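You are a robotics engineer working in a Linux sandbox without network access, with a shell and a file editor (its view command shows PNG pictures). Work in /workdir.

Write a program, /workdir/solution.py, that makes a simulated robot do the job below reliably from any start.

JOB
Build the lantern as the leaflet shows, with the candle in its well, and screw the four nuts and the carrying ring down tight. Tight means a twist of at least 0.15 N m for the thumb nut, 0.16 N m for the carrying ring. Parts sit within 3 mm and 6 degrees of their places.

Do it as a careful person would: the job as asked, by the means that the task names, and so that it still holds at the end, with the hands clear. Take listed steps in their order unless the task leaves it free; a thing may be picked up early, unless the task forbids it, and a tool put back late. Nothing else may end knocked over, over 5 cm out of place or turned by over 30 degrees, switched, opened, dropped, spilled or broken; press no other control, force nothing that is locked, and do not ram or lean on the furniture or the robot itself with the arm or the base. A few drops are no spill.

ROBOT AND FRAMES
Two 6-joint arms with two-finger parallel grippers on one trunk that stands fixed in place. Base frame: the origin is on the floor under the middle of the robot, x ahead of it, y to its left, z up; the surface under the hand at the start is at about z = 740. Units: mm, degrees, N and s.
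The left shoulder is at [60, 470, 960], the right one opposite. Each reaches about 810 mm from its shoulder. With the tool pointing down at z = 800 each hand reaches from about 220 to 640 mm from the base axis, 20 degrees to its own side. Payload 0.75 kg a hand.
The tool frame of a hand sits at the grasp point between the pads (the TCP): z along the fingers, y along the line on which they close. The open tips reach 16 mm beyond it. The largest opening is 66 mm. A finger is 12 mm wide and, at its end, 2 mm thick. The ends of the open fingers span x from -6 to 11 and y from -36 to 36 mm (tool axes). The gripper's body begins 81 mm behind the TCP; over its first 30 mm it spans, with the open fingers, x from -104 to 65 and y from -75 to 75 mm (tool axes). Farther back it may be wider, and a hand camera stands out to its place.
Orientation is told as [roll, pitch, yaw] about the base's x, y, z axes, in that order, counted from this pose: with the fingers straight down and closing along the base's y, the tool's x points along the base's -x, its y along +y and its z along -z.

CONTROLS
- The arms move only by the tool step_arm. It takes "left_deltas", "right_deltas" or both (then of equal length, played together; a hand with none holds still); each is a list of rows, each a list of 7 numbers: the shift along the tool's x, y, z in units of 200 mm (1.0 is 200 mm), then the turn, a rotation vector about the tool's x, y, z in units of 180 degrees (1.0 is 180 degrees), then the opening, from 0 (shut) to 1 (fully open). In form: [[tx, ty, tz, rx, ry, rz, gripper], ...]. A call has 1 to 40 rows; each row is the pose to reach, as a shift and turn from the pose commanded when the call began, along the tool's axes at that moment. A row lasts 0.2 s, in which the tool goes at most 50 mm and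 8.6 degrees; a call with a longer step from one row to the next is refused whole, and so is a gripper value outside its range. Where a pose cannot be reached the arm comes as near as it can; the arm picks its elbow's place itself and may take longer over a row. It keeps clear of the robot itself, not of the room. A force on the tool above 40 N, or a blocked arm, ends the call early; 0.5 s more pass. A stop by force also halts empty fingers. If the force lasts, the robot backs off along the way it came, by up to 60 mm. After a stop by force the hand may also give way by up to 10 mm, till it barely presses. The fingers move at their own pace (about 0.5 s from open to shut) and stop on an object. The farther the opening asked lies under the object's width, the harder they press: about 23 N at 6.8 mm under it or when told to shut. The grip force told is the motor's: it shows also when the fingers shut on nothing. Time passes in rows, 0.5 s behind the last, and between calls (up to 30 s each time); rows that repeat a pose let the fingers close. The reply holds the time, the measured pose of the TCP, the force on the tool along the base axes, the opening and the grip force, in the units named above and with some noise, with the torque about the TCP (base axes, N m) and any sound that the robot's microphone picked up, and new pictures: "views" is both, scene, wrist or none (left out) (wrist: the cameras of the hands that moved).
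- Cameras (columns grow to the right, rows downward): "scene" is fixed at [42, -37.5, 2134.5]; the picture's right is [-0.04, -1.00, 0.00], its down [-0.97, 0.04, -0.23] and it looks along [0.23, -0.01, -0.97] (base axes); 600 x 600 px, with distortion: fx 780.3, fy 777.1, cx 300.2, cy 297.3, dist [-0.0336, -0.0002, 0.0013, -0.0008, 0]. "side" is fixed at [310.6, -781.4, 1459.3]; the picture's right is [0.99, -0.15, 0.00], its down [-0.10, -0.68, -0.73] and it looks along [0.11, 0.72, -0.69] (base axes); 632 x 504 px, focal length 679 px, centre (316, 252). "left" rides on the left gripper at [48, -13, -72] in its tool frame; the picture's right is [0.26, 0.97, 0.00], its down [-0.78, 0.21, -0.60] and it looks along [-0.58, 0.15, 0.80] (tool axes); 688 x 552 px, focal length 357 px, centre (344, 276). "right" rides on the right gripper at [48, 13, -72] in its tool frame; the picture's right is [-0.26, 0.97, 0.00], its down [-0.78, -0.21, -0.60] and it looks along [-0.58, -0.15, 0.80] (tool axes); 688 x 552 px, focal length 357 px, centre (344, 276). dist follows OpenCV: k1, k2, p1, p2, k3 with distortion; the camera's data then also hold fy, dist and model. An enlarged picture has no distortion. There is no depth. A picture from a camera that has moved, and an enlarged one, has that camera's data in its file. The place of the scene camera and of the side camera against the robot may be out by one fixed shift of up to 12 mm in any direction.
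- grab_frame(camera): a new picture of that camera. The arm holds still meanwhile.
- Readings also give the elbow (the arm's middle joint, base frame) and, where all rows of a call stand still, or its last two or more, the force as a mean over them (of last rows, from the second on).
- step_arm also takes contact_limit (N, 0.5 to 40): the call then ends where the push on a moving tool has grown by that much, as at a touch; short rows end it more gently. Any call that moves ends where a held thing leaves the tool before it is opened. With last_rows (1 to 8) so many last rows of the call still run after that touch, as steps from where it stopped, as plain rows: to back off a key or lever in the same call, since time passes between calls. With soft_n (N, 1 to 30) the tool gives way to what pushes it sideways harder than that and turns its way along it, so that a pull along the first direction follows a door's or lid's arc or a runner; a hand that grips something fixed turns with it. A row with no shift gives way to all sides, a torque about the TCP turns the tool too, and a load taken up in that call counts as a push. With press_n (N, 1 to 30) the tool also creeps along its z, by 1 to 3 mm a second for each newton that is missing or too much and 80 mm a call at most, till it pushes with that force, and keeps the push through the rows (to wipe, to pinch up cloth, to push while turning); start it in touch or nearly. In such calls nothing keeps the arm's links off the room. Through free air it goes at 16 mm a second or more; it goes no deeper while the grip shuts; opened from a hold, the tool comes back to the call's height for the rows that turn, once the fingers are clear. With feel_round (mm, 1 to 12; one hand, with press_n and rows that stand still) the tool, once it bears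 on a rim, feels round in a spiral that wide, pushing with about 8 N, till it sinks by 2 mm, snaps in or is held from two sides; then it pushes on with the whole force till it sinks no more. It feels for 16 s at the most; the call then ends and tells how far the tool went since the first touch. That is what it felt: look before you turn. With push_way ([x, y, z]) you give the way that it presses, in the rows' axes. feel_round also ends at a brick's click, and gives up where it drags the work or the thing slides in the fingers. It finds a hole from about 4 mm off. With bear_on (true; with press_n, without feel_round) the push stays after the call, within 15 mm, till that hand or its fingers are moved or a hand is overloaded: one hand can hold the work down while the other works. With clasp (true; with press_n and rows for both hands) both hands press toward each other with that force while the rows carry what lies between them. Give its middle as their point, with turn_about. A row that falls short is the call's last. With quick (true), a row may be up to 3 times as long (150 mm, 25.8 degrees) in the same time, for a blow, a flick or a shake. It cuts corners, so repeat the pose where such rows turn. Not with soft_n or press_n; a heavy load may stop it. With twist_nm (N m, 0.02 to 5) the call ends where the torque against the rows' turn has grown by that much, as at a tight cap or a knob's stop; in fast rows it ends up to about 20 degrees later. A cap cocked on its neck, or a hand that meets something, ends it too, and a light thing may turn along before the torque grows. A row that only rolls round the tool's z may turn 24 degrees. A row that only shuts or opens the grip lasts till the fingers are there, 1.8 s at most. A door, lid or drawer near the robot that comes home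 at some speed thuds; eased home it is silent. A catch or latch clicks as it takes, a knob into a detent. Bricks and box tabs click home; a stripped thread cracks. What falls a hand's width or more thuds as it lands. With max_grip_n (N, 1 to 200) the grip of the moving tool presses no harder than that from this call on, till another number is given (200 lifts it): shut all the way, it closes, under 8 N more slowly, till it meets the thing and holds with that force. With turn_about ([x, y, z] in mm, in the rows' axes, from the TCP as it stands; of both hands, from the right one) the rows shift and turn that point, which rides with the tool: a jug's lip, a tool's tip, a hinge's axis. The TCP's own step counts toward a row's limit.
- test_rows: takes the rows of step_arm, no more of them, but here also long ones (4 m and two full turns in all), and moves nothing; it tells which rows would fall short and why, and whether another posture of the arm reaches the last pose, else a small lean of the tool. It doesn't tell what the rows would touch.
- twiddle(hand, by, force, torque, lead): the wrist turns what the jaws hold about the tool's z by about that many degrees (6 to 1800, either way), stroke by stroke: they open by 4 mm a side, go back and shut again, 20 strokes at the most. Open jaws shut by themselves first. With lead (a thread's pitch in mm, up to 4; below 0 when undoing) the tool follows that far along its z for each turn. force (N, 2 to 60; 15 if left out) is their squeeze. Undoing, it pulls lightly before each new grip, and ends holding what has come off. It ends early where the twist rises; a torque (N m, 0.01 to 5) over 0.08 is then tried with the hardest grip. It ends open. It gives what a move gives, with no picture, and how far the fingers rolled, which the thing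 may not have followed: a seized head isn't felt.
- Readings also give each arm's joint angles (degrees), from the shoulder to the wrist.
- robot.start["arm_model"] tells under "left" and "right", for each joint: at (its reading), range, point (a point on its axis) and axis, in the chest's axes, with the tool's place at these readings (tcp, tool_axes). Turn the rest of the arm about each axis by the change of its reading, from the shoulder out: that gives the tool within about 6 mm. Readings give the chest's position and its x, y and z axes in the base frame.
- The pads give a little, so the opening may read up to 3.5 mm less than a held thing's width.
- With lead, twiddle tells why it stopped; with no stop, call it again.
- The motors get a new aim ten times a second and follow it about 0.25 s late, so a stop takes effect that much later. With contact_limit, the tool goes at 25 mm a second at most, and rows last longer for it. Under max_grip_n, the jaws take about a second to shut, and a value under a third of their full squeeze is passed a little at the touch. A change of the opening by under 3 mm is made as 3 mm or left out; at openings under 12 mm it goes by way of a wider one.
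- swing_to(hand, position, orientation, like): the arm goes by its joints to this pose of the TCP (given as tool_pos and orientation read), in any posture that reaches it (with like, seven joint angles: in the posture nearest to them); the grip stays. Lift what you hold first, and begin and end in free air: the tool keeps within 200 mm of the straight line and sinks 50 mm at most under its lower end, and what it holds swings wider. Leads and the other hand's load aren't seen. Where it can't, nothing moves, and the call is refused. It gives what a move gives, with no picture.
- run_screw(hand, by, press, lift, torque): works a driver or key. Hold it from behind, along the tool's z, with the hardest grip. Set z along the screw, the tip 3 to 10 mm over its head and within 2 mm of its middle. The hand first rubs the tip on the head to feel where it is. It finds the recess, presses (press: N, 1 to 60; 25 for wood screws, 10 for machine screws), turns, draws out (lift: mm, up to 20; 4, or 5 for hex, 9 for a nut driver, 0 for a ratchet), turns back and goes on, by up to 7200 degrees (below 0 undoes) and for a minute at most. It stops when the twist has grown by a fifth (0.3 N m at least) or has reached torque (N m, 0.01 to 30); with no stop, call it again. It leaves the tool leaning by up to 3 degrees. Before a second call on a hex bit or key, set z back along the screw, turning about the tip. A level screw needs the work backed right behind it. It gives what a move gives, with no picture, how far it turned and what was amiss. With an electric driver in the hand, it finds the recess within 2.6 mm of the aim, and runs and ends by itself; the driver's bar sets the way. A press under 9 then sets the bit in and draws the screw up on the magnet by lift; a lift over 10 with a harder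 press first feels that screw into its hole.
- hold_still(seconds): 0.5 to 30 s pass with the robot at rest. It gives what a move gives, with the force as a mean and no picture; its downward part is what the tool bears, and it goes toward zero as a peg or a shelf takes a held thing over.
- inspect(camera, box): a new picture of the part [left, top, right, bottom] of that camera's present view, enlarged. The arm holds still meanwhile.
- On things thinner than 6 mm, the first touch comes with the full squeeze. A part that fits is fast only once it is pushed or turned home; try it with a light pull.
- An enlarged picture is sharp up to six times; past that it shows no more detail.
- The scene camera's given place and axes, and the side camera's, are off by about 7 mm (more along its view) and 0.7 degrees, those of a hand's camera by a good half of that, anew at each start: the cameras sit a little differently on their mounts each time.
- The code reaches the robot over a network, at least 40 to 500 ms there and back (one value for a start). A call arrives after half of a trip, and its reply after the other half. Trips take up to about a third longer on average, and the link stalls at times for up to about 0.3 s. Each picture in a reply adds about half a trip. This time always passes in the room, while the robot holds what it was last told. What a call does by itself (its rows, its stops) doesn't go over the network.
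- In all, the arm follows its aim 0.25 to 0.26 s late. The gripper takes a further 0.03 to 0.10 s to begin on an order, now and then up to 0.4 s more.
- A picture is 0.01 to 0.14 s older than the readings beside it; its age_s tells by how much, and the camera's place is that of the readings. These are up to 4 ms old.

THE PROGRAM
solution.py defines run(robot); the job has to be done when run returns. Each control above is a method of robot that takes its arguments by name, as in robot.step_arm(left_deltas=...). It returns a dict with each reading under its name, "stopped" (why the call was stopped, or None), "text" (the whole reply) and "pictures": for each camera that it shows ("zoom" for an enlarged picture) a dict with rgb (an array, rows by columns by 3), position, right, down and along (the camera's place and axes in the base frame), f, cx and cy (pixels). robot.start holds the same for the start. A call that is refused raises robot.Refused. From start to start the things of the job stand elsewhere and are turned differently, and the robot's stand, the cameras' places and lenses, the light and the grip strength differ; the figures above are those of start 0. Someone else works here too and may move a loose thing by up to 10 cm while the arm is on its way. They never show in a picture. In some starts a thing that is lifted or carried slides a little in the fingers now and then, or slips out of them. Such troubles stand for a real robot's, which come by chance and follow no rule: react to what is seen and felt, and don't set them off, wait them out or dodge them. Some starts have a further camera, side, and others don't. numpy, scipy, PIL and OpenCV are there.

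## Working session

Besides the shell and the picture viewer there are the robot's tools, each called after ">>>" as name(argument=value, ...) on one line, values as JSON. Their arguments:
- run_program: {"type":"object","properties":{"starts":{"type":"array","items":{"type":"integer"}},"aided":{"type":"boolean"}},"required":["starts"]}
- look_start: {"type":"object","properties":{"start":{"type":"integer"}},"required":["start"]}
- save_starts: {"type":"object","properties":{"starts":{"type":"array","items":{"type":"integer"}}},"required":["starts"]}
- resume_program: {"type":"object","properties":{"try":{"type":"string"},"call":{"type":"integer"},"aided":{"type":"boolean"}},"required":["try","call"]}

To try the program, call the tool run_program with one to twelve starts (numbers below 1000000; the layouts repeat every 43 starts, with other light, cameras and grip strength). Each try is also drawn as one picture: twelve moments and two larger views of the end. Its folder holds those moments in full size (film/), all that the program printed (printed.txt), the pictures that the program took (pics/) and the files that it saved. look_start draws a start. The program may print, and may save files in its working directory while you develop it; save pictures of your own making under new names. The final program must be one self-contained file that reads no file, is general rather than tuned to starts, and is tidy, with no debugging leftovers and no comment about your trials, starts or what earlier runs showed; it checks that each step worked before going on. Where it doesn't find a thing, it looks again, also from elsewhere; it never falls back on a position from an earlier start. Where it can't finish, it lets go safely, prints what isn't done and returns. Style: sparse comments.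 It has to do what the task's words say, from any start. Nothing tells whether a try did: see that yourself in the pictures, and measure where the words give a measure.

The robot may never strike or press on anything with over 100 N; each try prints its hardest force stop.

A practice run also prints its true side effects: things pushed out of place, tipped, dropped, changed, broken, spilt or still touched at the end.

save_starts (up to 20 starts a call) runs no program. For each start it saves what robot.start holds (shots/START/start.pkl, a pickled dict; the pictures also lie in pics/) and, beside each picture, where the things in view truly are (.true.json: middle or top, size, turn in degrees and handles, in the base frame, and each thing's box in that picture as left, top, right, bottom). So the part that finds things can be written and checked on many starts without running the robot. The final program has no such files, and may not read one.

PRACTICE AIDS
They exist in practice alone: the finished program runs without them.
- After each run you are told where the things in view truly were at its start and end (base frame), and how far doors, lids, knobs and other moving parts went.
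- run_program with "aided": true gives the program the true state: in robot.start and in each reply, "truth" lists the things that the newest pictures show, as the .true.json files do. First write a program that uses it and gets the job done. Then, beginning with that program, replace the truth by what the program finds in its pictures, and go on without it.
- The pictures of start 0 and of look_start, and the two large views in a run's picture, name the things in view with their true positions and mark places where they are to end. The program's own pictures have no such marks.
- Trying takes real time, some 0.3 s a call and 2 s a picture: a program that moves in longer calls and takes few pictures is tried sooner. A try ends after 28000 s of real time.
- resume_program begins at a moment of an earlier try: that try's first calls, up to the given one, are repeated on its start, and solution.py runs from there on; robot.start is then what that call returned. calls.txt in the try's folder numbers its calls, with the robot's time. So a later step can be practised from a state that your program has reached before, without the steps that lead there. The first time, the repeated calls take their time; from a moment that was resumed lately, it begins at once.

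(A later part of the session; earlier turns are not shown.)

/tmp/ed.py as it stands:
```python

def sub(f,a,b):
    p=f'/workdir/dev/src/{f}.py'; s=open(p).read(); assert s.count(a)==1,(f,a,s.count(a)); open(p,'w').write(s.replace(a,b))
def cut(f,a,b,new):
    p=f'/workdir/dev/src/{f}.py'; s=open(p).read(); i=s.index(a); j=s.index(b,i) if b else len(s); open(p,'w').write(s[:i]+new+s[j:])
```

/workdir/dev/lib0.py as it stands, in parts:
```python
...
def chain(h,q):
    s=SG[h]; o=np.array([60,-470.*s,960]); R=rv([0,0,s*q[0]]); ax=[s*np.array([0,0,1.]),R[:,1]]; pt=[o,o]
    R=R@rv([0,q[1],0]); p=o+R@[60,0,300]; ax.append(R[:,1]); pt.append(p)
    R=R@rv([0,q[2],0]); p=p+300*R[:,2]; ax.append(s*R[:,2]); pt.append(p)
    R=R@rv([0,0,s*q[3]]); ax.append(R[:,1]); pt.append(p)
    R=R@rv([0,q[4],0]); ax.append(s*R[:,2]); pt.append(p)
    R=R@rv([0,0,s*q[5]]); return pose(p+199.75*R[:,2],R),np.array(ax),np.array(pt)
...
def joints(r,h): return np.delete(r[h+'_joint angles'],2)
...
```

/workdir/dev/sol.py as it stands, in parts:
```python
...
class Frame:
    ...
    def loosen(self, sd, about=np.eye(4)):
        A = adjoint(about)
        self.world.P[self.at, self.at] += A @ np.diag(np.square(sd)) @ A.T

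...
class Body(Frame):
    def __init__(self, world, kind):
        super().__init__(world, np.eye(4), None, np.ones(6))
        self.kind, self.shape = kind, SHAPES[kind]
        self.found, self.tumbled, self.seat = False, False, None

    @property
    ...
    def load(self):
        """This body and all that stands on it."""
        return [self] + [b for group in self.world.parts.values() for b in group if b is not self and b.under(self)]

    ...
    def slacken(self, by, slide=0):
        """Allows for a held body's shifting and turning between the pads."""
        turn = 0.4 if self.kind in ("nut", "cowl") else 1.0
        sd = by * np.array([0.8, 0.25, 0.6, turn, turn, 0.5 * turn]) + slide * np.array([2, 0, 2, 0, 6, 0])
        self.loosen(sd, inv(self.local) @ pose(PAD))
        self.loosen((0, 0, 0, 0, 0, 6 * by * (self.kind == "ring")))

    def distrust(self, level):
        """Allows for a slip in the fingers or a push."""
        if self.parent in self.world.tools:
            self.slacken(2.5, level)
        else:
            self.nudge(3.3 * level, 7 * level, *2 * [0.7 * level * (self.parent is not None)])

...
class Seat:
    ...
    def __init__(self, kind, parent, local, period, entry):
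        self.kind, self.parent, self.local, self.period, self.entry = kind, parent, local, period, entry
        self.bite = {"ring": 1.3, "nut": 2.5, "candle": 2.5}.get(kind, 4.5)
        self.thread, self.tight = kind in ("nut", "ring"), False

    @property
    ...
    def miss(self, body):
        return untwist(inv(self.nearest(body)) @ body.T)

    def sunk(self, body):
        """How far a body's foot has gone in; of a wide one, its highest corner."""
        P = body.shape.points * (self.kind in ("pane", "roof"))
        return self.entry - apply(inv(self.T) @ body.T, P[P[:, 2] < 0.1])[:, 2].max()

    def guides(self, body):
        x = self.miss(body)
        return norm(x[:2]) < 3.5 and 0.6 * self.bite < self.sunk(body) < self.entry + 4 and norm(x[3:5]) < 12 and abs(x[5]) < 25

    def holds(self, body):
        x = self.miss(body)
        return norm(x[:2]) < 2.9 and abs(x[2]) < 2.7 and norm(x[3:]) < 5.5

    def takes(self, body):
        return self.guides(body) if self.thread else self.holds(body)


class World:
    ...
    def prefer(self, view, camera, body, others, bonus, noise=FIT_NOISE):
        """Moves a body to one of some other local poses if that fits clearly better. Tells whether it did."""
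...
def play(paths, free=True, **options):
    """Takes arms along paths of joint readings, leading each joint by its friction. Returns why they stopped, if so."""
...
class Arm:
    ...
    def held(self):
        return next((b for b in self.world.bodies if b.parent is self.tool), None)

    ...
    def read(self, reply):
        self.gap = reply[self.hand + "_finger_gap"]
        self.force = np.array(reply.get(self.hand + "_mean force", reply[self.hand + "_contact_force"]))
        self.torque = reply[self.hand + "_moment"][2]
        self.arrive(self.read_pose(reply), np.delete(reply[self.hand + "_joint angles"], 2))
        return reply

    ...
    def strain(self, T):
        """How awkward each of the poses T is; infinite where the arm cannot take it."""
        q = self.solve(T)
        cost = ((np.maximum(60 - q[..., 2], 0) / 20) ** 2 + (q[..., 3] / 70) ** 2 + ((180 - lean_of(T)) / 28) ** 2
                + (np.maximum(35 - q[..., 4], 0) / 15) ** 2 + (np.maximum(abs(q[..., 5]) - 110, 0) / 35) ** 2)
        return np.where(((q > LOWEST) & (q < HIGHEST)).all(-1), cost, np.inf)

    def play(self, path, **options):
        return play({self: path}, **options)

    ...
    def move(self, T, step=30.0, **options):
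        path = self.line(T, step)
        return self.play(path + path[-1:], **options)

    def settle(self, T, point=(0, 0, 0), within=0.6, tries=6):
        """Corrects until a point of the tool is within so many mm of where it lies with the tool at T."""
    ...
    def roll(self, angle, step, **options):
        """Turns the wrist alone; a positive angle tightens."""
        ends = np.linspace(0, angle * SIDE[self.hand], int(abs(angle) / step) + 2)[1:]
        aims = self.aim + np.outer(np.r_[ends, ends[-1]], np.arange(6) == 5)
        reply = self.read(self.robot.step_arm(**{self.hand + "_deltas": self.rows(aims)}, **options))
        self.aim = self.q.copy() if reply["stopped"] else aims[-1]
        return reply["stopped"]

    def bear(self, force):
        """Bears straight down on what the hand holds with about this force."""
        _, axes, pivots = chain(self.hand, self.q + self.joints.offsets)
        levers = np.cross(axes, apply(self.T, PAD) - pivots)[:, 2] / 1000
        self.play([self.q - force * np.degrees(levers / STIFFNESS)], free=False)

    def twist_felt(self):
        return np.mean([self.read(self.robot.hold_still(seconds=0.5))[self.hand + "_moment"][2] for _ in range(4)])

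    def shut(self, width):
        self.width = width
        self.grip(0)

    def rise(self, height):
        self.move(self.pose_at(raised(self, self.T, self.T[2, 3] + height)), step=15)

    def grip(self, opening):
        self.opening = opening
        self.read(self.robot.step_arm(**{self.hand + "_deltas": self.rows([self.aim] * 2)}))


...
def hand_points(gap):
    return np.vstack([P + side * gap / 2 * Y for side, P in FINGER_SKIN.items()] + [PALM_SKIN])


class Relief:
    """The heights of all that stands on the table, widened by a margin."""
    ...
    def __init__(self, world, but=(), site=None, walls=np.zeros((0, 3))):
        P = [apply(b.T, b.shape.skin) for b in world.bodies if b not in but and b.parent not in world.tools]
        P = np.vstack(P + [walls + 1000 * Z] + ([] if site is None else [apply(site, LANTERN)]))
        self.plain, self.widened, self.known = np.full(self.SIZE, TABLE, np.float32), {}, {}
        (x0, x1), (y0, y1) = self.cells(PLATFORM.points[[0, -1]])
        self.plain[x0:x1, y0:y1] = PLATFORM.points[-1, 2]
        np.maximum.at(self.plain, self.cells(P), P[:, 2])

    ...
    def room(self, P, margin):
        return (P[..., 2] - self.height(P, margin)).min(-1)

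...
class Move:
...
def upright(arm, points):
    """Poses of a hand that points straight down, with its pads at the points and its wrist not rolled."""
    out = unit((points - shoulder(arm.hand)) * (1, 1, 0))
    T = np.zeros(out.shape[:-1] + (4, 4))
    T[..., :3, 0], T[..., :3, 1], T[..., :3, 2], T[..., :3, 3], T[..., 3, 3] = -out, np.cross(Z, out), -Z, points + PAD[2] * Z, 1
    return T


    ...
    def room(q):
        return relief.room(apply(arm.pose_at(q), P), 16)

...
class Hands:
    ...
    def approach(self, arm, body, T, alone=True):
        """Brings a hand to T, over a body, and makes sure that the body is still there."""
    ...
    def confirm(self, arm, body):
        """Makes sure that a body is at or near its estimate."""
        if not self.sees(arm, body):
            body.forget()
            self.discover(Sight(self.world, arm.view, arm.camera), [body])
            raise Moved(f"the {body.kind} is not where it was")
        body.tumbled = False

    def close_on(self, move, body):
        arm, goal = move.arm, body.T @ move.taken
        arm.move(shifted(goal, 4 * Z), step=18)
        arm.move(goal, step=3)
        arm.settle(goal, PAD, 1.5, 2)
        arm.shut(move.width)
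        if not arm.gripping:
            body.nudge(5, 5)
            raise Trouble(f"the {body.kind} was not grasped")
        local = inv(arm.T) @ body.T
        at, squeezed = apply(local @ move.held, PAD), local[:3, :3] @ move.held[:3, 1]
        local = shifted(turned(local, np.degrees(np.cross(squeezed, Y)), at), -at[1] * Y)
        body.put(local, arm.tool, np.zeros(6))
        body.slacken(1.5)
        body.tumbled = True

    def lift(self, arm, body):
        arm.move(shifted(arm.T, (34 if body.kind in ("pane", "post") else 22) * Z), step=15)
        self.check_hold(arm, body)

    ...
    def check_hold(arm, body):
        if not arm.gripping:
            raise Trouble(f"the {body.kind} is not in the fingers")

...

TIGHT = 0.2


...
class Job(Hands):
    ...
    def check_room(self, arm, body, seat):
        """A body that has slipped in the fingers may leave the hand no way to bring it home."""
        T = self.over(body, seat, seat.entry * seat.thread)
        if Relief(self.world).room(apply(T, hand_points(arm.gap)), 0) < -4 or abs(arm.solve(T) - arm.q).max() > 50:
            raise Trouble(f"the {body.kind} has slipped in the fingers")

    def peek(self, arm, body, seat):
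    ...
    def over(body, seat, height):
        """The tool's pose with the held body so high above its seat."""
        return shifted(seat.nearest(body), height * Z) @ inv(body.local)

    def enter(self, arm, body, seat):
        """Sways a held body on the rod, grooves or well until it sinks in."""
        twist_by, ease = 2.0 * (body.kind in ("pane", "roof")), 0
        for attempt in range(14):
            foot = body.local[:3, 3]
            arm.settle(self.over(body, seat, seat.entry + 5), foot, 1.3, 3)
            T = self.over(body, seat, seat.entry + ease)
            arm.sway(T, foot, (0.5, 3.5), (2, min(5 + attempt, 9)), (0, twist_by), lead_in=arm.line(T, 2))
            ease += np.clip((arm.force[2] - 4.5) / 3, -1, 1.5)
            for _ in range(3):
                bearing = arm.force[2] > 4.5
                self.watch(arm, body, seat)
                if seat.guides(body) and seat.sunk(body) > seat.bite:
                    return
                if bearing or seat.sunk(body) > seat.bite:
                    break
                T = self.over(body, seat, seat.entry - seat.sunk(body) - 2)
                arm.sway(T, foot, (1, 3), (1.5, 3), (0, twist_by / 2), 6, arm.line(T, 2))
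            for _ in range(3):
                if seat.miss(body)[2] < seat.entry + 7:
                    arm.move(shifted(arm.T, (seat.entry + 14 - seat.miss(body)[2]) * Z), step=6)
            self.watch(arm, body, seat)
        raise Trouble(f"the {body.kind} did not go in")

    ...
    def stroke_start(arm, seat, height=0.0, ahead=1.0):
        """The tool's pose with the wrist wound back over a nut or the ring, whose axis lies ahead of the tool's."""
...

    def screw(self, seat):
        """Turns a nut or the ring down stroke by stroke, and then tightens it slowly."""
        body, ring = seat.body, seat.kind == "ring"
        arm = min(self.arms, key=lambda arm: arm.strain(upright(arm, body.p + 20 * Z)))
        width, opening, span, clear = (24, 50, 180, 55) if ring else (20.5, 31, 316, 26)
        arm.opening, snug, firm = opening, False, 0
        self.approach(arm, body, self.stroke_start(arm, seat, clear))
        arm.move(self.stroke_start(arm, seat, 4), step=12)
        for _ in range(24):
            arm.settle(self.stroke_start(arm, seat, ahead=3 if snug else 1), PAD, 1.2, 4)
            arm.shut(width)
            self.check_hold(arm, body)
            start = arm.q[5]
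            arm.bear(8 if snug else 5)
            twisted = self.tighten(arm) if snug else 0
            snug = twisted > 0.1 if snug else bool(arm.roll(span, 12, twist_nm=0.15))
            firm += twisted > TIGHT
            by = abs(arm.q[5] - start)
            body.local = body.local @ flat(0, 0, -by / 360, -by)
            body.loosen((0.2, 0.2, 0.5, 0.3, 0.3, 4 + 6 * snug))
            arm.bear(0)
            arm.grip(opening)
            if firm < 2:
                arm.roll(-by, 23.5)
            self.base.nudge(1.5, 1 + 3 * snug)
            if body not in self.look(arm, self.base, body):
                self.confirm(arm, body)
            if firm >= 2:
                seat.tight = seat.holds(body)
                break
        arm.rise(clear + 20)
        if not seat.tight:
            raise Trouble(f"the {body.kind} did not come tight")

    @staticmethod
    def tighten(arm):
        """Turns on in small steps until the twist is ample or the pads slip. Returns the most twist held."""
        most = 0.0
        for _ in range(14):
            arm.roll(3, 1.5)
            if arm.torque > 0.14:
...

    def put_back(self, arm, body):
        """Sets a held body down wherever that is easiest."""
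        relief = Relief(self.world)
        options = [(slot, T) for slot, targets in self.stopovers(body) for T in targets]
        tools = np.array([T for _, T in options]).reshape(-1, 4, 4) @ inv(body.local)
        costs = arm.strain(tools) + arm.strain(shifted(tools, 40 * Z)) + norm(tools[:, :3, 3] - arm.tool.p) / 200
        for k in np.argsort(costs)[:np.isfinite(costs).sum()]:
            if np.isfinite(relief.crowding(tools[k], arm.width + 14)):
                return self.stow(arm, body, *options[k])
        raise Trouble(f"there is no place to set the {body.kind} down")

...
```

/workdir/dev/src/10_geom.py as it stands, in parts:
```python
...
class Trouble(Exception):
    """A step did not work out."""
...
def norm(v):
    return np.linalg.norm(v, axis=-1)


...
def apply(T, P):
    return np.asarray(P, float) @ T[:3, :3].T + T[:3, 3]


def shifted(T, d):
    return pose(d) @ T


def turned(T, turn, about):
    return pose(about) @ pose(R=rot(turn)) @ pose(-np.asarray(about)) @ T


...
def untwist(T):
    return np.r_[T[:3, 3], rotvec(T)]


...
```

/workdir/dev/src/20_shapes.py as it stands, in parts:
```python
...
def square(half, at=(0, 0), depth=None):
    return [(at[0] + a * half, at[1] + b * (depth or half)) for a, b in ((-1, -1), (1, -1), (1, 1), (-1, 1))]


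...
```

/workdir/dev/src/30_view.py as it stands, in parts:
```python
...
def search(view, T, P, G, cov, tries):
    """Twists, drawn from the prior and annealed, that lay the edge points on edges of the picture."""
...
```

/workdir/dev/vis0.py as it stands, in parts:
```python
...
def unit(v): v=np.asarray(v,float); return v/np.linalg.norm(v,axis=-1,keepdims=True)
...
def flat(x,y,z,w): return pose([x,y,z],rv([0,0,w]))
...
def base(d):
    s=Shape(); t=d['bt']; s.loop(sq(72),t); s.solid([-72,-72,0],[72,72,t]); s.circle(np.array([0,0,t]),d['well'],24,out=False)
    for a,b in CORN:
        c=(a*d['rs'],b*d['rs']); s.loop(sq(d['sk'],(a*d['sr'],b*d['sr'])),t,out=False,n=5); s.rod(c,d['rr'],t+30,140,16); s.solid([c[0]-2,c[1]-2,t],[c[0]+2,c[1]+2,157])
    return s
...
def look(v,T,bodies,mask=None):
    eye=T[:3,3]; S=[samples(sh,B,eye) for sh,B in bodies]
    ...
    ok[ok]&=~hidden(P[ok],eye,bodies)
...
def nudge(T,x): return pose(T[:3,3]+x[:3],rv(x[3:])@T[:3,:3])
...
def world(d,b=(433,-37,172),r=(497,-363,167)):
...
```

```bash
cd /workdir; cat > /tmp/sl.py <<'E'
import re,glob
ent=dict(post=138,candle=5,pane=115,roof=18,cowl=24,nut=10,ring=8)
for f in sorted(glob.glob('runs/02[567]*/log.txt')):
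    out=[];arm=False;n=0
    for l in open(f):
        if l.startswith('#'): c=l.split()[0]
        m=re.search(r'PLAN (\w+)',l)
        if m: kind=m[1]; arm=True; k=0
        if 'held thing left' in l: out.append(f'DROP {kind}{c}')
        m=re.search(r'miss \[(.*?)\]',l)
        if arm and m and 'LOOK' in l:
            x=[float(v) for v in m[1].split(',')]; d=x[2]-ent[kind]-12
            if x[2]>ent[kind]-30 and (kind in('post','pane') and x[2]>60 or kind not in('post','pane')):
                n+=1; arm=False
                if abs(d)>6 or max(map(abs,x[3:5]))>5: out.append(f'{kind}{c}:{d:.0f},{x[3]:.0f},{x[4]:.0f}')
    print(f[5:-8],n,out)
E
python3 /tmp/sl.py; grep -h -B1 "robot's body" runs/0*/log.txt | grep '^#' | sed -E 's/.*-> t[0-9.]+ //; s/ F\[.*gap/ gap/' | head -30; python3 - <<'E'
import pickle
st=pickle.load(open('/workdir/shots/0/start.pkl','rb'))
for j in st['arm_model']['left']['joints'] if 'joints' in st['arm_model']['left'] else st['arm_model']['left'].items(): print(str(j)[:200])
E
```

```text
025_start0 18 ['DROP nut#637', 'DROP nut#738', 'ring#836:-8,2,-2']
025_start15 15 ['roof#583:-6,-0,1', 'DROP ring#990']
025_start21 6 []
025_start27 17 ['ring#641:-14,-0,-0']
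025_start3 19 ['candle#605:-17,-0,-0', 'cowl#726:7,-0,-2', 'DROP nut#826']
025_start32 6 []
025_start4 15 []
025_start8 7 ['candle#196:-7,2,0', 'pane#216:2,0,6', 'DROP pane#268']
026_start0 6 ['candle#234:-17,0,0', 'roof#396:-30,-0,-0', 'cowl#405:-36,-0,-0', 'nut#447:-17,-1,0', 'nut#541:-17,-1,1', 'nut#629:-19,1,0']
026_start15 8 ['candle#213:-17,0,0', 'roof#391:-30,0,0', 'cowl#403:-36,0,0', 'nut#434:-18,0,1', 'nut#541:-16,-0,0', 'nut#654:-17,-0,1', 'nut#756:-18,0,-0', 'ring#855:-20,0,0']
026_start21 8 ['candle#224:-17,0,0', 'roof#370:-30,-0,-0', 'cowl#379:-36,-0,-0', 'nut#409:-18,1,-0', 'nut#512:-17,0,1', 'nut#620:-19,-0,-0', 'nut#715:-19,-0,0', 'ring#825:-20,-0,-0']
026_start3 8 ['candle#199:-17,-0,0', 'roof#378:-30,-0,-0', 'cowl#386:-36,-0,-0', 'nut#429:-18,1,1', 'nut#535:-16,-0,1', 'nut#644:-18,2,-0', 'nut#759:-17,0,1', 'ring#849:-20,-0,-0']
026_start32 8 ['candle#206:-17,-0,0', 'roof#365:-30,0,-0', 'cowl#374:-36,0,-0', 'nut#416:-16,-1,1', 'nut#504:-17,0,1', 'nut#599:-16,1,-0', 'nut#692:-16,1,1', 'ring#777:-20,-0,0']
026_start8 9 ['candle#226:-17,0,0', 'roof#374:-30,0,0', 'cowl#383:-36,0,0', 'nut#420:-16,0,-0', 'nut#510:-16,-1,1', 'nut#618:-17,-1,-0', 'nut#719:-19,1,0', 'ring#814:-20,-0,0', 'ring#969:-19,-0,-0']
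027_start0 16 ['cowl#390:-8,1,0']
027_start10 16 []
027_start19 18 ['pane#210:-15,1,3', 'pane#430:-6,0,1', 'DROP ring#1702', 'DROP ring#1731', 'ring#1944:-19,-0,0']
027_start28 17 []
027_start29 16 ['ring#1146:-9,-2,1']
027_start32 16 ['candle#232:-6,0,0', 'roof#370:-7,-1,-1']
027_start5 15 ['post#133:-7,-1,0']
027_start6 8 ['post#105:-12,0,-2']
[314.7, -61.7, 926.1] [-31.1, 79.3, 156.6] gap 1.9 g22.3
[232.3, -177.2, 813.6] [-2.3, 0.0, 65.4] gap 37.9 g0.1
[232.2, -173.9, 783.7] [-1.9, -0.1, 65.7] gap 37.9 g0.0
[231.9, -174.1, 782.3] [-1.9, -0.1, 65.7] gap 37.9 g0.0
[231.8, -174.3, 782.1] [-1.9, -0.1, 65.7] gap 37.9 g0.0
[231.7, -174.5, 781.9] [-1.8, -0.1, 65.7] gap 37.9 g0.0
[256.0, -134.6, 768.5] [-20.0, 0.3, 143.2] gap 21.4 g26.9
('at', [41.39, 10.66, 0.0, 87.25, -0.01, 83.0, 41.15])
('range', [[-175.0, 175.0], [-104.0, 70.0], [0.0, 0.0], [2.0, 178.0], [-175.0, 175.0], [-105.0, 126.0], [-175.0, 175.0]])
('point', [[60.0, 470.0, -48.0], [60.0, 470.0, 0.0], [60.0, 470.0, 0.0], [145.5, 394.6, 283.8], [294.2, 263.6, 256.3], [368.5, 198.1, 242.5], [367.2, 199.2, 137.8]])
('axis', [[0.0, 0.0, -1.0], [0.6612, 0.7502, 0.0], [0.0, 0.0, 0.0], [0.6612, 0.7502, 0.0], [-0.743, 0.6549, 0.1377], [0.6612, 0.7502, 0.0001], [0.0119, -0.0107, 0.9999]])
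('slides', [False, False, False, False, False, False, False])
('tcp', [366.1, 200.3, 42.8])
('tool_axes', [[-0.9999, 0.0035, 0.0112], [0.0036, 0.9999, 0.0106], [-0.0111, 0.0107, -0.9999]])
```

```bash
cd /workdir; for x in "025_start0 632 648" "025_start0 733 748" "025_start3 820 836" "025_start15 984 996" "025_start8 262 272"; do echo "== $x"; W=170 dev/lg $x -s | grep -v "> search\|free_h" | sed -E 's/ M\[[^]]*\]//; s/^(#[0-9]+ +[LR]) .*-> /\1 /' | head -24; done
```

```text
== 025_start0 632 648
#632  R t1121.1 [345.1,-70.6,907.4] [1.6,1.3,-160.8] F[0.6,0,-0.4] gap 18.5 g22.7
#633  R t1122.5 [345.3,-70.5,907.6] [1.5,1.5,-164.4] F[0.7,-0.3,-0.2] gap 18.8 g23.0
#634  R t1124.0 [345.2,-71,907.7] [1.5,1.5,-168.6] F[-1.1,-1.8,-1.4] gap 19.0 g22.8
#635  R t1125.4 [345,-71.7,907.5] [1.5,1.5,-172.9] F[-0.8,-1.7,0.3] gap 19.2 g22.6
#636  R t1126.9 [345.8,-71.6,907.6] [1.3,1.7,-176.9] F[-0.1,0.1,0.5] gap 19.2 g23.1
#637  R t1128.1 [353.8,-75.7,908.9] [0.8,2.2,177.2] F[2.7,0.6,-0.2] gap 0.0 g18.3
! stopped in row 4 (right hand): the held thing left the tool; the commanded pose is now the measured one
#638  R t1129.5 [354.1,-76.2,909.6] [0.9,2.4,173.2] F[-0.4,0.4,-0.6] gap 0.0 g18.4
TIGHTEN 0.203
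#639  R t1130.7 [354.1,-75,909.3] [0.5,2.3,173.2] F[0.76,1.33,0.51] gap 31.0 g0.1
LOOK base+:0.69/293 rack:0.97/64 nut:0.77/56 | miss [-0.2,-0.8,-1.8,0.6,-0.8,0] true [339,-76,893] z887.0 y87 t0
#641  R t1132.9 [356.2,-78.8,946.6] [1.5,2,172.6] F[-0.3,0,-2.2] gap 31.0 g0.1
CHECKPOINT 641 t1132.9 nut
> install nut
PLAN nut right cost 0.1 tilt 0/0 camz -0.00 w20.5 spot [0,0,7] to [237,27,893]
#642  R t1136.3 [351.6,-263.7,792.3] [-1,0.9,103.7] F[0.5,0.3,1.7] gap 38.0 g0.0
LOOK base+:0.68/160 board:0.93/27 rack:1.00/28 nut:0.87/54 | at [346.1,-267.1,746.4] y-30 true [350,-267,746] z740.0 y3 t0
#644  R t1137.9 [351.1,-264.4,764.3] [-0.5,1,104.4] F[0.5,0.9,1.9] gap 38.0 g0.1
#645  R t1139.2 [349.6,-263,759.4] [-0.4,1,104.6] F[0.2,-0.4,1.5] gap 38.0 g0.0
#646  R t1140.4 [349.4,-262.8,759.3] [-0.5,1.3,105.1] F[0.03,-0.16,1.8] gap 19.5 g23.1
#647  R t1141.7 [348.8,-262.6,780.9] [-0.3,1.4,105.3] F[1.3,-0.9,-2.8] gap 19.5 g22.9
#648  R t1146.2 [240.9,32.1,925.7] [-1.4,2.9,131.9] F[0.2,0.8,0.9] gap 19.5 g22.8
LOOK base+:0.84/50 rack:0.98/57 nut:0.76/46 | miss [0.9,1,21.3,-0.5,-1.1,0] true [243,28,916] z909.0 y31 t1
> enter right nut nut
== 025_start0 733 748
#733  L t1313.1 [238.2,27.9,908.5] [-0.5,2,75.5] F[0.6,1.9,-0.8] gap 18.5 g22.4
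#734  L t1314.5 [238.2,27.7,908.5] [-0.6,2,72] F[-0.5,2.2,-0.2] gap 18.8 g23.0
#735  L t1316.0 [238,27.4,908.4] [-0.7,2,67.9] F[-1.1,1.8,0.3] gap 18.8 g23.1
#736  L t1317.4 [237.6,27.1,908.4] [-0.8,2,64] F[-0.9,0.6,0.6] gap 19.0 g22.9
#737  L t1318.9 [233.2,25.5,908.4] [-0.9,1.9,57.8] F[-1.8,0,1.4] gap 13.2 g22.7
#738  L t1320.6 [230.8,24.5,908.7] [-0.9,1.9,54] F[-0.2,0.4,-0.7] gap 0.0 g18.0
! stopped in row 4 (left hand): the held thing left the tool; the commanded pose is now the measured one
#739  L t1322.0 [230.8,24.7,908.8] [-1,1.8,50.2] F[-0.5,1.6,0.3] gap 0.0 g18.3
TIGHTEN 0.193
#740  L t1323.7 [230.8,24.6,908.9] [-1,1.8,50.2] F[-0.49,1.06,-0.36] gap 31.0 g0.1
LOOK base+:0.73/79 rack:1.00/40 nut:0.84/56 | miss [0.5,0.8,-0.4,-1,-0.8,0] true [244,40,893] z887.0 y52 t0
#742  L t1325.9 [225.1,21.5,955.6] [-1.1,1.9,49.2] F[0.5,-0.2,-2] gap 31.0 g0.1
CHECKPOINT 742 t1325.9 nut
> install nut
PLAN nut left cost 3.6 tilt 22/22 camz 0.37 w20.5 spot [0,0,7] to [338,31,893]
#743  L t1328.8 [240.7,109.1,793.3] [-2.4,22.9,60] F[-0.6,0.4,2] gap 38.0 g0.1
LOOK base+:0.73/62 nut:0.93/40 | at [231.3,108.2,746.5] y0 true [237,107,746] z740.0 y133 t0
#745  L t1330.5 [242.2,112.2,764.3] [-2.2,22,60.3] F[-0.4,0.3,0.8] gap 38.0 g0.0
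#746  L t1331.8 [242,113.9,758.7] [-1.6,21.8,60.4] F[-1.2,1.8,1.5] gap 38.0 g0.0
#747  L t1332.8 [244,112.9,758.9] [-2.2,21.9,60.5] F[1.5,-1.7,0.7] gap 38.0 g0.0
#748  L t1334.0 [244.2,113.2,758.8] [-2.1,21.8,60.8] F[-0.01,-0.27,0.78] gap 18.8 g22.9
== 025_start3 820 836
#820  R t1454.7 [330.2,-102.8,910.3] [-1.7,2.3,-159] F[-0.8,-2.1,-0.2] gap 18.7 g26.1
#821  R t1456.3 [330.6,-102.9,910.5] [-1.9,2.2,-163.1] F[-1.8,-3.7,0.4] gap 18.7 g26.2
#822  R t1457.9 [330.8,-102.9,910.6] [-2,2.1,-167.3] F[0.2,-1.9,-0.1] gap 19.0 g26.2
#823  R t1459.4 [331.3,-102.9,910.9] [-2.3,1.9,-171.6] F[0.5,-2.5,-0.1] gap 18.7 g26.1
#824  R t1461.0 [335.7,-106,911.1] [-2.3,1.9,-177.2] F[2.3,-0.5,-0.1] gap 13.2 g26.0
#825  R t1462.5 [335.8,-106.1,911.2] [-2.4,1.9,-179.5] F[2,-1.9,-2.9] gap 13.0 g25.9
#826  R t1464.1 [337.7,-106.8,912.2] [-2.7,1.8,175.7] F[-0.6,-0.8,-0.4] gap 0.0 g20.1
! stopped in row 3 (right hand): the held thing left the tool; the commanded pose is now the measured one
#827  R t1465.6 [337.8,-107.3,912.2] [-2.7,1.6,171.7] F[-1.1,-0.3,-0.8] gap 0.0 g21.1
TIGHTEN 0.213
#828  R t1467.0 [338.1,-106.9,912.3] [-2.8,1.7,172] F[-0.26,-0.36,-0.28] gap 31.0 g0.1
LOOK base+:0.64/288 rack:0.94/34 nut:0.73/56 | miss [-0.6,0,-1.3,-0.4,-0.7,-0] true [327,-114,893] z887.0 y47 t0
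#830  R t1469.4 [345.1,-112.7,958] [-2.6,1.7,171] F[-0.3,0.1,-2.1] gap 31.0 g0.1
CHECKPOINT 830 t1469.4 nut
> install nut
PLAN nut right cost 2.5 tilt 22/22 camz 0.38 w20.5 spot [0,-0,7] to [222,-104,893]
#831  R t1477.5 [370,-176.6,812.9] [2.2,21.3,-46.3] F[0.3,0.1,-0.1] gap 37.9 g0.0
#832  R t1478.6 [367.2,-176.2,789.8] [1.7,20.7,-46.7] F[0,0,1.2] gap 37.9 g0.0
LOOK base+:0.91/22 board:0.97/38 nut:0.85/40 | at [354,-173.6,746.5] y0 true [359,-173,746] z740.0 y116 t0
#834  R t1480.6 [364.7,-176.5,762.4] [1.7,20.8,-46.6] F[1.7,0.2,0.2] gap 37.9 g0.0
#835  R t1481.9 [364.6,-176.1,755.7] [1.1,20.9,-46.6] F[-2.7,-1.8,1.9] gap 37.9 g0.0
#836  R t1483.1 [364.6,-176.3,756.9] [1.4,20.7,-46.5] F[2.6,1.8,-2] gap 37.9 g0.0
== 025_start15 984 996
#984  R t1935.6 [599.6,-67.6,760.3] [-5.8,-32.5,25.8] F[-0.6,-2,5.1] gap 18.4 g0.1
#985  R t1937.0 [598.1,-65,761.2] [-6.4,-32.7,26.6] F[0.75,-0.49,4.72] gap 3.9 g29.0
#986  R t1938.4 [589.2,-62.7,770.3] [-7,-31.3,27.8] F[4.2,4.1,-2.3] gap 3.9 g28.5
> set_down right ring 
#987  R t1941.4 [387.5,-162.5,796] [-1.4,-34.2,-16.6] F[-0.4,1.9,0.6] gap 3.5 g29.1
LOOK board:0.93/41 ring:0.64/39(s25) | at [389.8,-144,782.9] y23 
#989  R t1943.7 [387.6,-163.2,768] [-3,-42.5,-14.5] F[-0.8,-1,0.1] gap 3.5 g29.0
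#990  R t1944.4 [388.5,-163.8,767] [-3.4,-42.7,-14.4] F[-0.4,-1.8,1.1] gap 0.0 g20.3
! stopped in row 1 (right hand): the held thing left the tool; the commanded pose is now the measured one
#991  R t1945.4 [388.5,-163.8,766.8] [-3.4,-42.7,-14.5] F[-0.03,-0.66,-0.19] gap 0.0 g20.3
#992  R t1946.8 [388.4,-163.9,766.8] [-3.4,-42.6,-14.5] F[-0.12,-0.65,-0.11] gap 20.0 g0.0
#993  R t1948.3 [387,-165.5,797.1] [-4,-42.4,-14] F[0.2,2.5,-2.3] gap 20.0 g0.2
LOOK board:0.98/61 ring:0.32/77! | at [392.9,-148.9,748.3] y30 
> refind right ring
LOOK board:0.95/61 ring:0.20/85! | at [392.9,-148.9,748.3] y30 
DISCOVER ring False [378,-142,748] ring:0.29/56! ring:0.36/70! ring:0.24/62!
TROUBLE the ring is not where it was
> install ring
#996  R t1957.8 [126,-658.9,1116.6] [-6.3,-6.4,-19.8] F[1.7,-2,1.2] gap 20.0 g0.1
DISCOVER ring False [185,-70,763] ring:0.59/54! ring:0.49/85! ring:0.32/72!
DISCOVER ring True [392,-132,748] ring:0.89/97
> ferry ring
PLAN ring right cost 5.2 tilt 18/0 camz 0.00 w6 spot [0,1,44] to [349,-137,755]
== 025_start8 262 272
#262  L t459.1 [460.1,150.5,931.9] [10.4,66.7,-104.7] F[1.2,-0.5,0.1] gap 1.9 g23.0
LOOK rack:1.00/17 | at [506.8,199.1,750] y-0 
#264  L t462.4 [477.4,202.5,912.7] [-10.4,72,-109.6] F[0.8,-0.5,0.2] gap 1.9 g22.9
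! left hand out of reach,approached as far as the arm can: row 12 (row 12: joint 2,5 at its end (1 is at the shoulder); short by 20.0 mm and 8.0 degrees)
> enter left pane pane
#265  L t463.4 [474.8,202.9,906.3] [-10.4,71.8,-109.1] F[2.7,-1.1,0.3] gap 1.9 g22.9
! left hand out of reach,approached as far as the arm can: row 2 (row 2: joint 2,5 at its end (1 is at the shoulder); short by 12.0 mm and 4.0 degrees)
#266  L t464.2 [468.2,207.9,892.6] [-16.5,72.9,-114] F[5.8,-4.2,0.9] gap 2.4 g22.8
! left hand out of reach,approached as far as the arm can: row 1 (row 1: joint 2,5 at its end (1 is at the shoulder); short by 28.0 mm and 6.0 degrees)
#267  L t465.0 [465,210,886.7] [-19.6,73.2,-116.5] F[4.8,-4.5,-1.3] gap 2.4 g22.9
! left hand out of reach,approached as far as the arm can: row 1 (row 1: joint 5 at its end (1 is at the shoulder); short by 34.0 mm and 7.0 degrees)
#268  L t466.2 [460.1,215.9,886.5] [-13.9,75.1,-109.6] F[-3.1,4.3,0.6] gap 0.0 g18.1
! left hand out of reach,approached as far as the arm can: row 3 (row 3: joint 2,5 at its end (1 is at the shoulder); short by 4.0 mm and 2.0 degrees) | stopped in row 3 
TROUBLE the pane is not in the fingers
> recover
#269  L t467.0 [460.2,215.8,886.7] [-13.8,75.1,-109.5] F[-3.49,3.97,1.11] gap 0.0 g18.3
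#270  L t468.4 [460.2,215.7,886.6] [-13.8,75.1,-109.5] F[-2.28,2.46,0.73] gap 12.1 g0.0
#271  L t470.0 [480,210.9,920] [-7.7,72.6,-109.5] F[3,-3,-1.7] gap 12.1 g0.2
#272  L t476.2 [125.6,661,1117.5] [6.1,-6.9,19.9] F[1.4,1.9,1.4] gap 12.1 g0.2
> install pane
DISCOVER pane False [400,349,742] pane:0.28/275! pane:0.26/281! pane:0.15/281!
DISCOVER pane False [758,591,742] pane:0.15/275! pane:0.22/281! pane:0.25/275!
```

```bash
cd /workdir; cp -r dev/src dev/src_v4; cat > /tmp/e1.py <<'E'
exec(open('/tmp/ed.py').read())
# held bodies are squared by the pads
sub('40_world','''        self.found, self.tumbled, self.seat = False, False, None
''','''        self.found, self.tumbled, self.seat, self.pinch = False, False, None, None
''')
sub('40_world','''    def distrust(self, level):''','''    def square(self, tool):
        """Allows for the pads' laying a held body flat between them."""
        local = inv(tool.T) @ self.T
        at, squeezed = apply(local @ self.pinch, PAD), local[:3, :3] @ self.pinch[:3, 1]
        self.put(shifted(turned(local, np.degrees(np.cross(squeezed, Y)), at), -at[1] * Y), tool, np.zeros(6))
        self.slacken(1.5)

    def distrust(self, level):''')
cut('70_hands','''        local = inv(arm.T) @ body.T
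        at, squeezed''','''
    def lift(''','''        body.pinch, body.tumbled = move.held, True
        body.square(arm.tool)
''')
sub('40_world','''        self.thread, self.tight = kind in ("nut", "ring"), False
''','''        self.leeway = 6.0 if kind == "pane" else 2.9
        self.thread, self.tight = kind in ("nut", "ring"), False
''')
cut('40_world','''    def guides(self, body):''','''    def takes(''','''    def guides(self, body):
        x = self.miss(body)
        return (norm(x[:2]) < self.leeway + 0.6 and 0.6 * self.bite < self.sunk(body) < self.entry + 4
                and norm(x[3:5]) < 12 and abs(x[5]) < (25 if self.kind == "post" else 6))

    def holds(self, body):
        x = self.miss(body)
        return norm(x[:2]) < self.leeway and abs(x[2]) < 2.7 and norm(x[3:]) < 5.5

''')
sub('80_job','''                    arm.move(shifted(arm.T, (seat.entry + 14 - seat.miss(body)[2]) * Z), step=6)
''','''                    arm.move(shifted(arm.T, (seat.entry + 14 - seat.miss(body)[2]) * Z), step=6)
            body.square(arm.tool)
''')
cut('80_job','''        T = self.over(body, seat, seat.entry * seat.thread)
''','''            raise Trouble(f"the {body.kind} has slipped''','''        T = self.over(body, seat, seat.entry * seat.thread)
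        slipped = norm(untwist(body.local @ body.pinch)) > 8
        if slipped and (Relief(self.world).room(apply(T, hand_points(arm.gap)), 0) < -4 or np.isinf(arm.strain(T))):
''')
# the robot keeps its hands some way above its platform
sub('60_plan','''PLATFORM.points[-1, 2]''','''PLATFORM.points[-1, 2] + 28''')
# screwing
cut('50_arm','''    def bear(self, force):''','''    def twist_felt''','''    def bear(self, force):
        """Pushes what the hand holds with about this force."""
        _, axes, pivots = chain(self.hand, self.q + self.joints.offsets)
        levers = np.cross(axes, apply(self.T, PAD) - pivots) / 1000
        self.play([self.q + np.degrees(levers @ force / STIFFNESS)], free=False)

''')
cut('80_job','''    def screw(self, seat):''','''    def put_back(''','''    def screw(self, seat):
        """Turns a nut or the ring down stroke by stroke, and then tightens it slowly."""
        body, ring = seat.body, seat.kind == "ring"
        arm = min(self.arms, key=lambda arm: arm.strain(upright(arm, body.p + 20 * Z)))
        width, opening, span, clear = (24, 50, 180, 55) if ring else (20.5, 31, 316, 26)
        arm.opening, snug, firm = opening, False, 0.0
        self.approach(arm, body, self.stroke_start(arm, seat, clear))
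        arm.move(self.stroke_start(arm, seat, 4), step=12)
        for stroke in range(26):
            arm.settle(self.stroke_start(arm, seat, ahead=3 if snug else 1), PAD, 1.2, 4)
            arm.shut(width)
            self.check_hold(arm, body)
            start, twisted = arm.q[5], 0.0
            if snug:
                # pressing keeps the lantern from spinning under the ring, but costs the pads some of their hold
                arm.bear(-8 * ring * Z)
                twisted = self.tighten(arm)
                snug = twisted > 0.1
            else:
                # the strokes walk the lantern about, so they lean toward its site
                astray = (apply(self.site @ inv(self.base.T), body.p) - body.p) * (stroke > 0)
                arm.bear(unit(astray) * min(norm(astray) / 3, 3) - 5 * Z)
                snug = bool(arm.roll(span, 12, twist_nm=0.15))
            firm += np.interp(twisted, TIGHT, (0, 1))
            rolled = abs(arm.q[5] - start)
            by = rolled / 3 if twisted > 0.1 else rolled
            body.local = body.local @ flat(0, 0, -by / 360, -by)
            body.loosen((0.2, 0.2, 0.5, 0.3, 0.3, 4 + 6 * snug))
            arm.bear(0 * Z)
            arm.grip(opening)
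            if firm < 1:
                arm.roll(-rolled, 23.5)
            self.base.nudge(1.5, 1 + 3 * snug)
            if body not in self.look(arm, self.base, body):
                self.world.prefer(arm.view, arm.camera, body, [body.local @ flat(0, 0, 0, a) for a in range(20, 180, 20)], 0)
                self.confirm(arm, body)
            if firm >= 1:
                seat.tight = seat.holds(body)
                break
        arm.rise(clear + 20)
        if not seat.tight:
            raise Trouble(f"the {body.kind} did not come tight")

    @staticmethod
    def tighten(arm):
        """Turns on in small steps until the twist is ample or the pads slip. Returns the most twist held."""
        most = 0.0
        for _ in range(20):
            arm.roll(3, 1.5)
            if arm.torque > 0.16:
                most = max(most, arm.twist_felt())
            if most > TIGHT[1] or not arm.gripping:
                break
        return most

''')
sub('80_job','''TIGHT = 0.2
''','''# A twist (N m) as high as the second shows at once that a screw is tight; a lower one has to be met several times.
TIGHT = (0.165, 0.24)
''')
E
python3 /tmp/e1.py; grep -n "self.site" dev/src/*.py | cut -c1-190; cat dev/dry.py
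```

```text
dev/src/80_job.py:17:        self.site, self.surveyed, self.sited = None, False, False
dev/src/80_job.py:61:        costs = self.site_costs(sites) + norm(sites[:, :3, 3] - here[:3, 3]) / 120 - 5 * (np.arange(len(sites)) == 0)
dev/src/80_job.py:109:        self.site = self.choose_site()
dev/src/80_job.py:110:        for body in self.in_the_way(self.site):
dev/src/80_job.py:112:        if norm(self.site[:3, 3] - self.base.p) > 3:
dev/src/80_job.py:114:        self.site, self.sited = None, True
dev/src/80_job.py:136:            for place in self.free_places(body, rests[0], Relief(self.world, [body], self.site)):
dev/src/80_job.py:141:        before, after, options = Relief(self.world, [body]), Relief(self.world, [body], self.site), []
dev/src/80_job.py:145:                targets = [T for T in targets if self.can_take(body, T, self.site)]
dev/src/80_job.py:147:            onward = move and self.can_take(body, move.target, self.site)
dev/src/80_job.py:172:        _, way, holds = plan_carry(self.arms, base, self.site, Relief(self.world, [base]))
dev/src/80_job.py:377:                astray = (apply(self.site @ inv(self.base.T), body.p) - body.p) * (stroke > 0)
dev/src/80_job.py:460:        elif not self.sited:
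# kinematic dry run of the planning on the saved layouts
import sys; sys.path.insert(0,'/workdir/dev')
from h import *
class Fake:
    def __init__(s,st): s.start=st
def setup(n):
    st,tp=saved(n); job=Job(Fake(st)); w=job.world; r=np.random.default_rng(n)
    for k in('base','rack','board','roof','candle','cowl'):
        w.one(k).rest([T for kk,T,_ in tp if kk==k][0])
    for p,yaw in zip(w.parts['post'],(90,0,0,-90)): pass
    for p in w.parts['post']:
        T=min([T for k,T,_ in tp if k=='post'],key=lambda T:norm(T[:3,3]-p.p)); p.local=inv(w.one('board').T)@T
    dx,dy=w.one('rack').p[:2]-(455,150); job.front=195+dx
    w.one('leaflet').rest(flat(640+dx,dy+50,TABLE))
    nuts=[T for k,T,_ in tp if k=='nut']
    def free():
        while 1:
            p=np.array([r.uniform(225,340)+dx,r.uniform(-380,300)+dy,TABLE])
            if Relief(w).height(p,34)<TABLE+1: return p
    for b,T in zip(w.parts['nut'],nuts): b.rest(T)
    for b in w.parts['nut'][len(nuts):]: b.rest(flat(*free()))
    w.one('ring').rest(flat(*free(),r.uniform(0,360))@ways_to_rest('ring')[0][0])
    for a in job.arms: a.arrive(forward(a.hand,PARKED),PARKED)
    job.map_table()
    return job
def d(move,T): return f"{move.arm.hand[0]}{move.cost:.0f}/{180-lean_of(T@move.taken):.0f}"
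def dry(n):
    job=setup(n); o=[f'{n}:']; t=time.time()
    job.search=lambda *a,**k:None
    job.reach_for=lambda move,body:o.append(f'f-{body.kind}')
    job.close_on=job.lift=lambda *a:None
    job.set_down=lambda arm,body,T: body.rest(T)
    job.insert=lambda arm,body,slot,T: body.put(inv(slot.parent.T)@T,slot.parent,np.ones(6))
    def mb():
        c,way,holds=plan_carry(job.arms,job.base,job.site,Relief(job.world,[job.base]))
        o.append(f'B{job.site[0,3]:.0f},{job.site[1,3]:.0f},{yaw_of(job.site):.0f} c{c:.0f}'); job.base.rest(way[-1])
    job.move_base=mb
    try:
        job.make_room()
        for kind,seats in job.seats.items():
            k=0
            while any(s.body is None for s in seats):
                k+=1; assert k<9
                body,seat,move=job.choose(kind)
                if move is None: job.ferry(body); continue
                if move.cost>13 and job.ferry(body,move.cost-5): continue
                if move.cost>(17 if kind=='ring' else 7): o.append(kind+':'+d(move,body.T))
                if kind in('pane','ring'):
                    arm=move.arm; other=[a for a in job.arms if a is not arm][0]
                    q=arm.solve(shifted(move.target,(seat.T[2,3]+seat.entry+12-move.target[2,3])*Z)@move.held); arm.arrive(forward(arm.hand,q),q)
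                    got=[]; other.play=lambda path:got.append(path[-1]); t1=time.time()
                    job.stand_by(arm,apply(seat.T,(seat.entry+10)*Z),seat.T[:3,1] if kind=='pane' else None)
                    if got:
                        C=other.pose_at(got[0])@other.camera.local; v=apply(seat.T,(seat.entry+10)*Z)-C[:3,3]
                        o.append(f'w{norm(v):.0f}/{abs(unit(v)@seat.T[:3,1]):.1f}')
                    else: o.append('NOWIT-'+kind)
                    arm.arrive(forward(arm.hand,PARKED),PARKED)
                body.put(inv(seat.parent.T)@move.target,seat.parent,np.ones(6)); body.seat=seat
    except Exception as e: o.append(f'FAIL {e!r}')
    print(' '.join(o),f'{time.time()-t:.0f}s',flush=True)
if __name__=='__main__':
    for n in map(int,sys.argv[1:]): dry(n)
```

```bash
cd /workdir && ls dev dev/src && wc -l dev/src/* && cat dev/build.sh
```

```text
dev:
__pycache__
build.sh
cal.pkl
col.pkl
dims.py
dry.py
dryall.sh
h.py
hj.py
ld.py
lg
lib0.py
mont.py
mv
p1.py
plot.py
sol.py
src
src_v1
src_v2
src_v3
src_v4
t1.py
t10.py
t11.py
t12.py
t13.py
t14.py
t2.py
t20.py
t21.py
t22.py
t23.py
t24.py
t25.py
t3.py
t30.py
t4.py
t5.py
t6.py
t7.py
t8.py
t9.py
tab.py
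tq.py
vis0.py
x_torque.py

dev/src:
10_geom.py
20_shapes.py
30_view.py
40_world.py
45_find.py
50_arm.py
60_plan.py
70_hands.py
80_job.py
   145 dev/src/10_geom.py
   282 dev/src/20_shapes.py
   162 dev/src/30_view.py
   328 dev/src/40_world.py
   188 dev/src/45_find.py
   241 dev/src/50_arm.py
   219 dev/src/60_plan.py
   233 dev/src/70_hands.py
   494 dev/src/80_job.py
  2292 total
#!/bin/bash
cat /workdir/dev/src/*.py > /workdir/dev/sol.py
```

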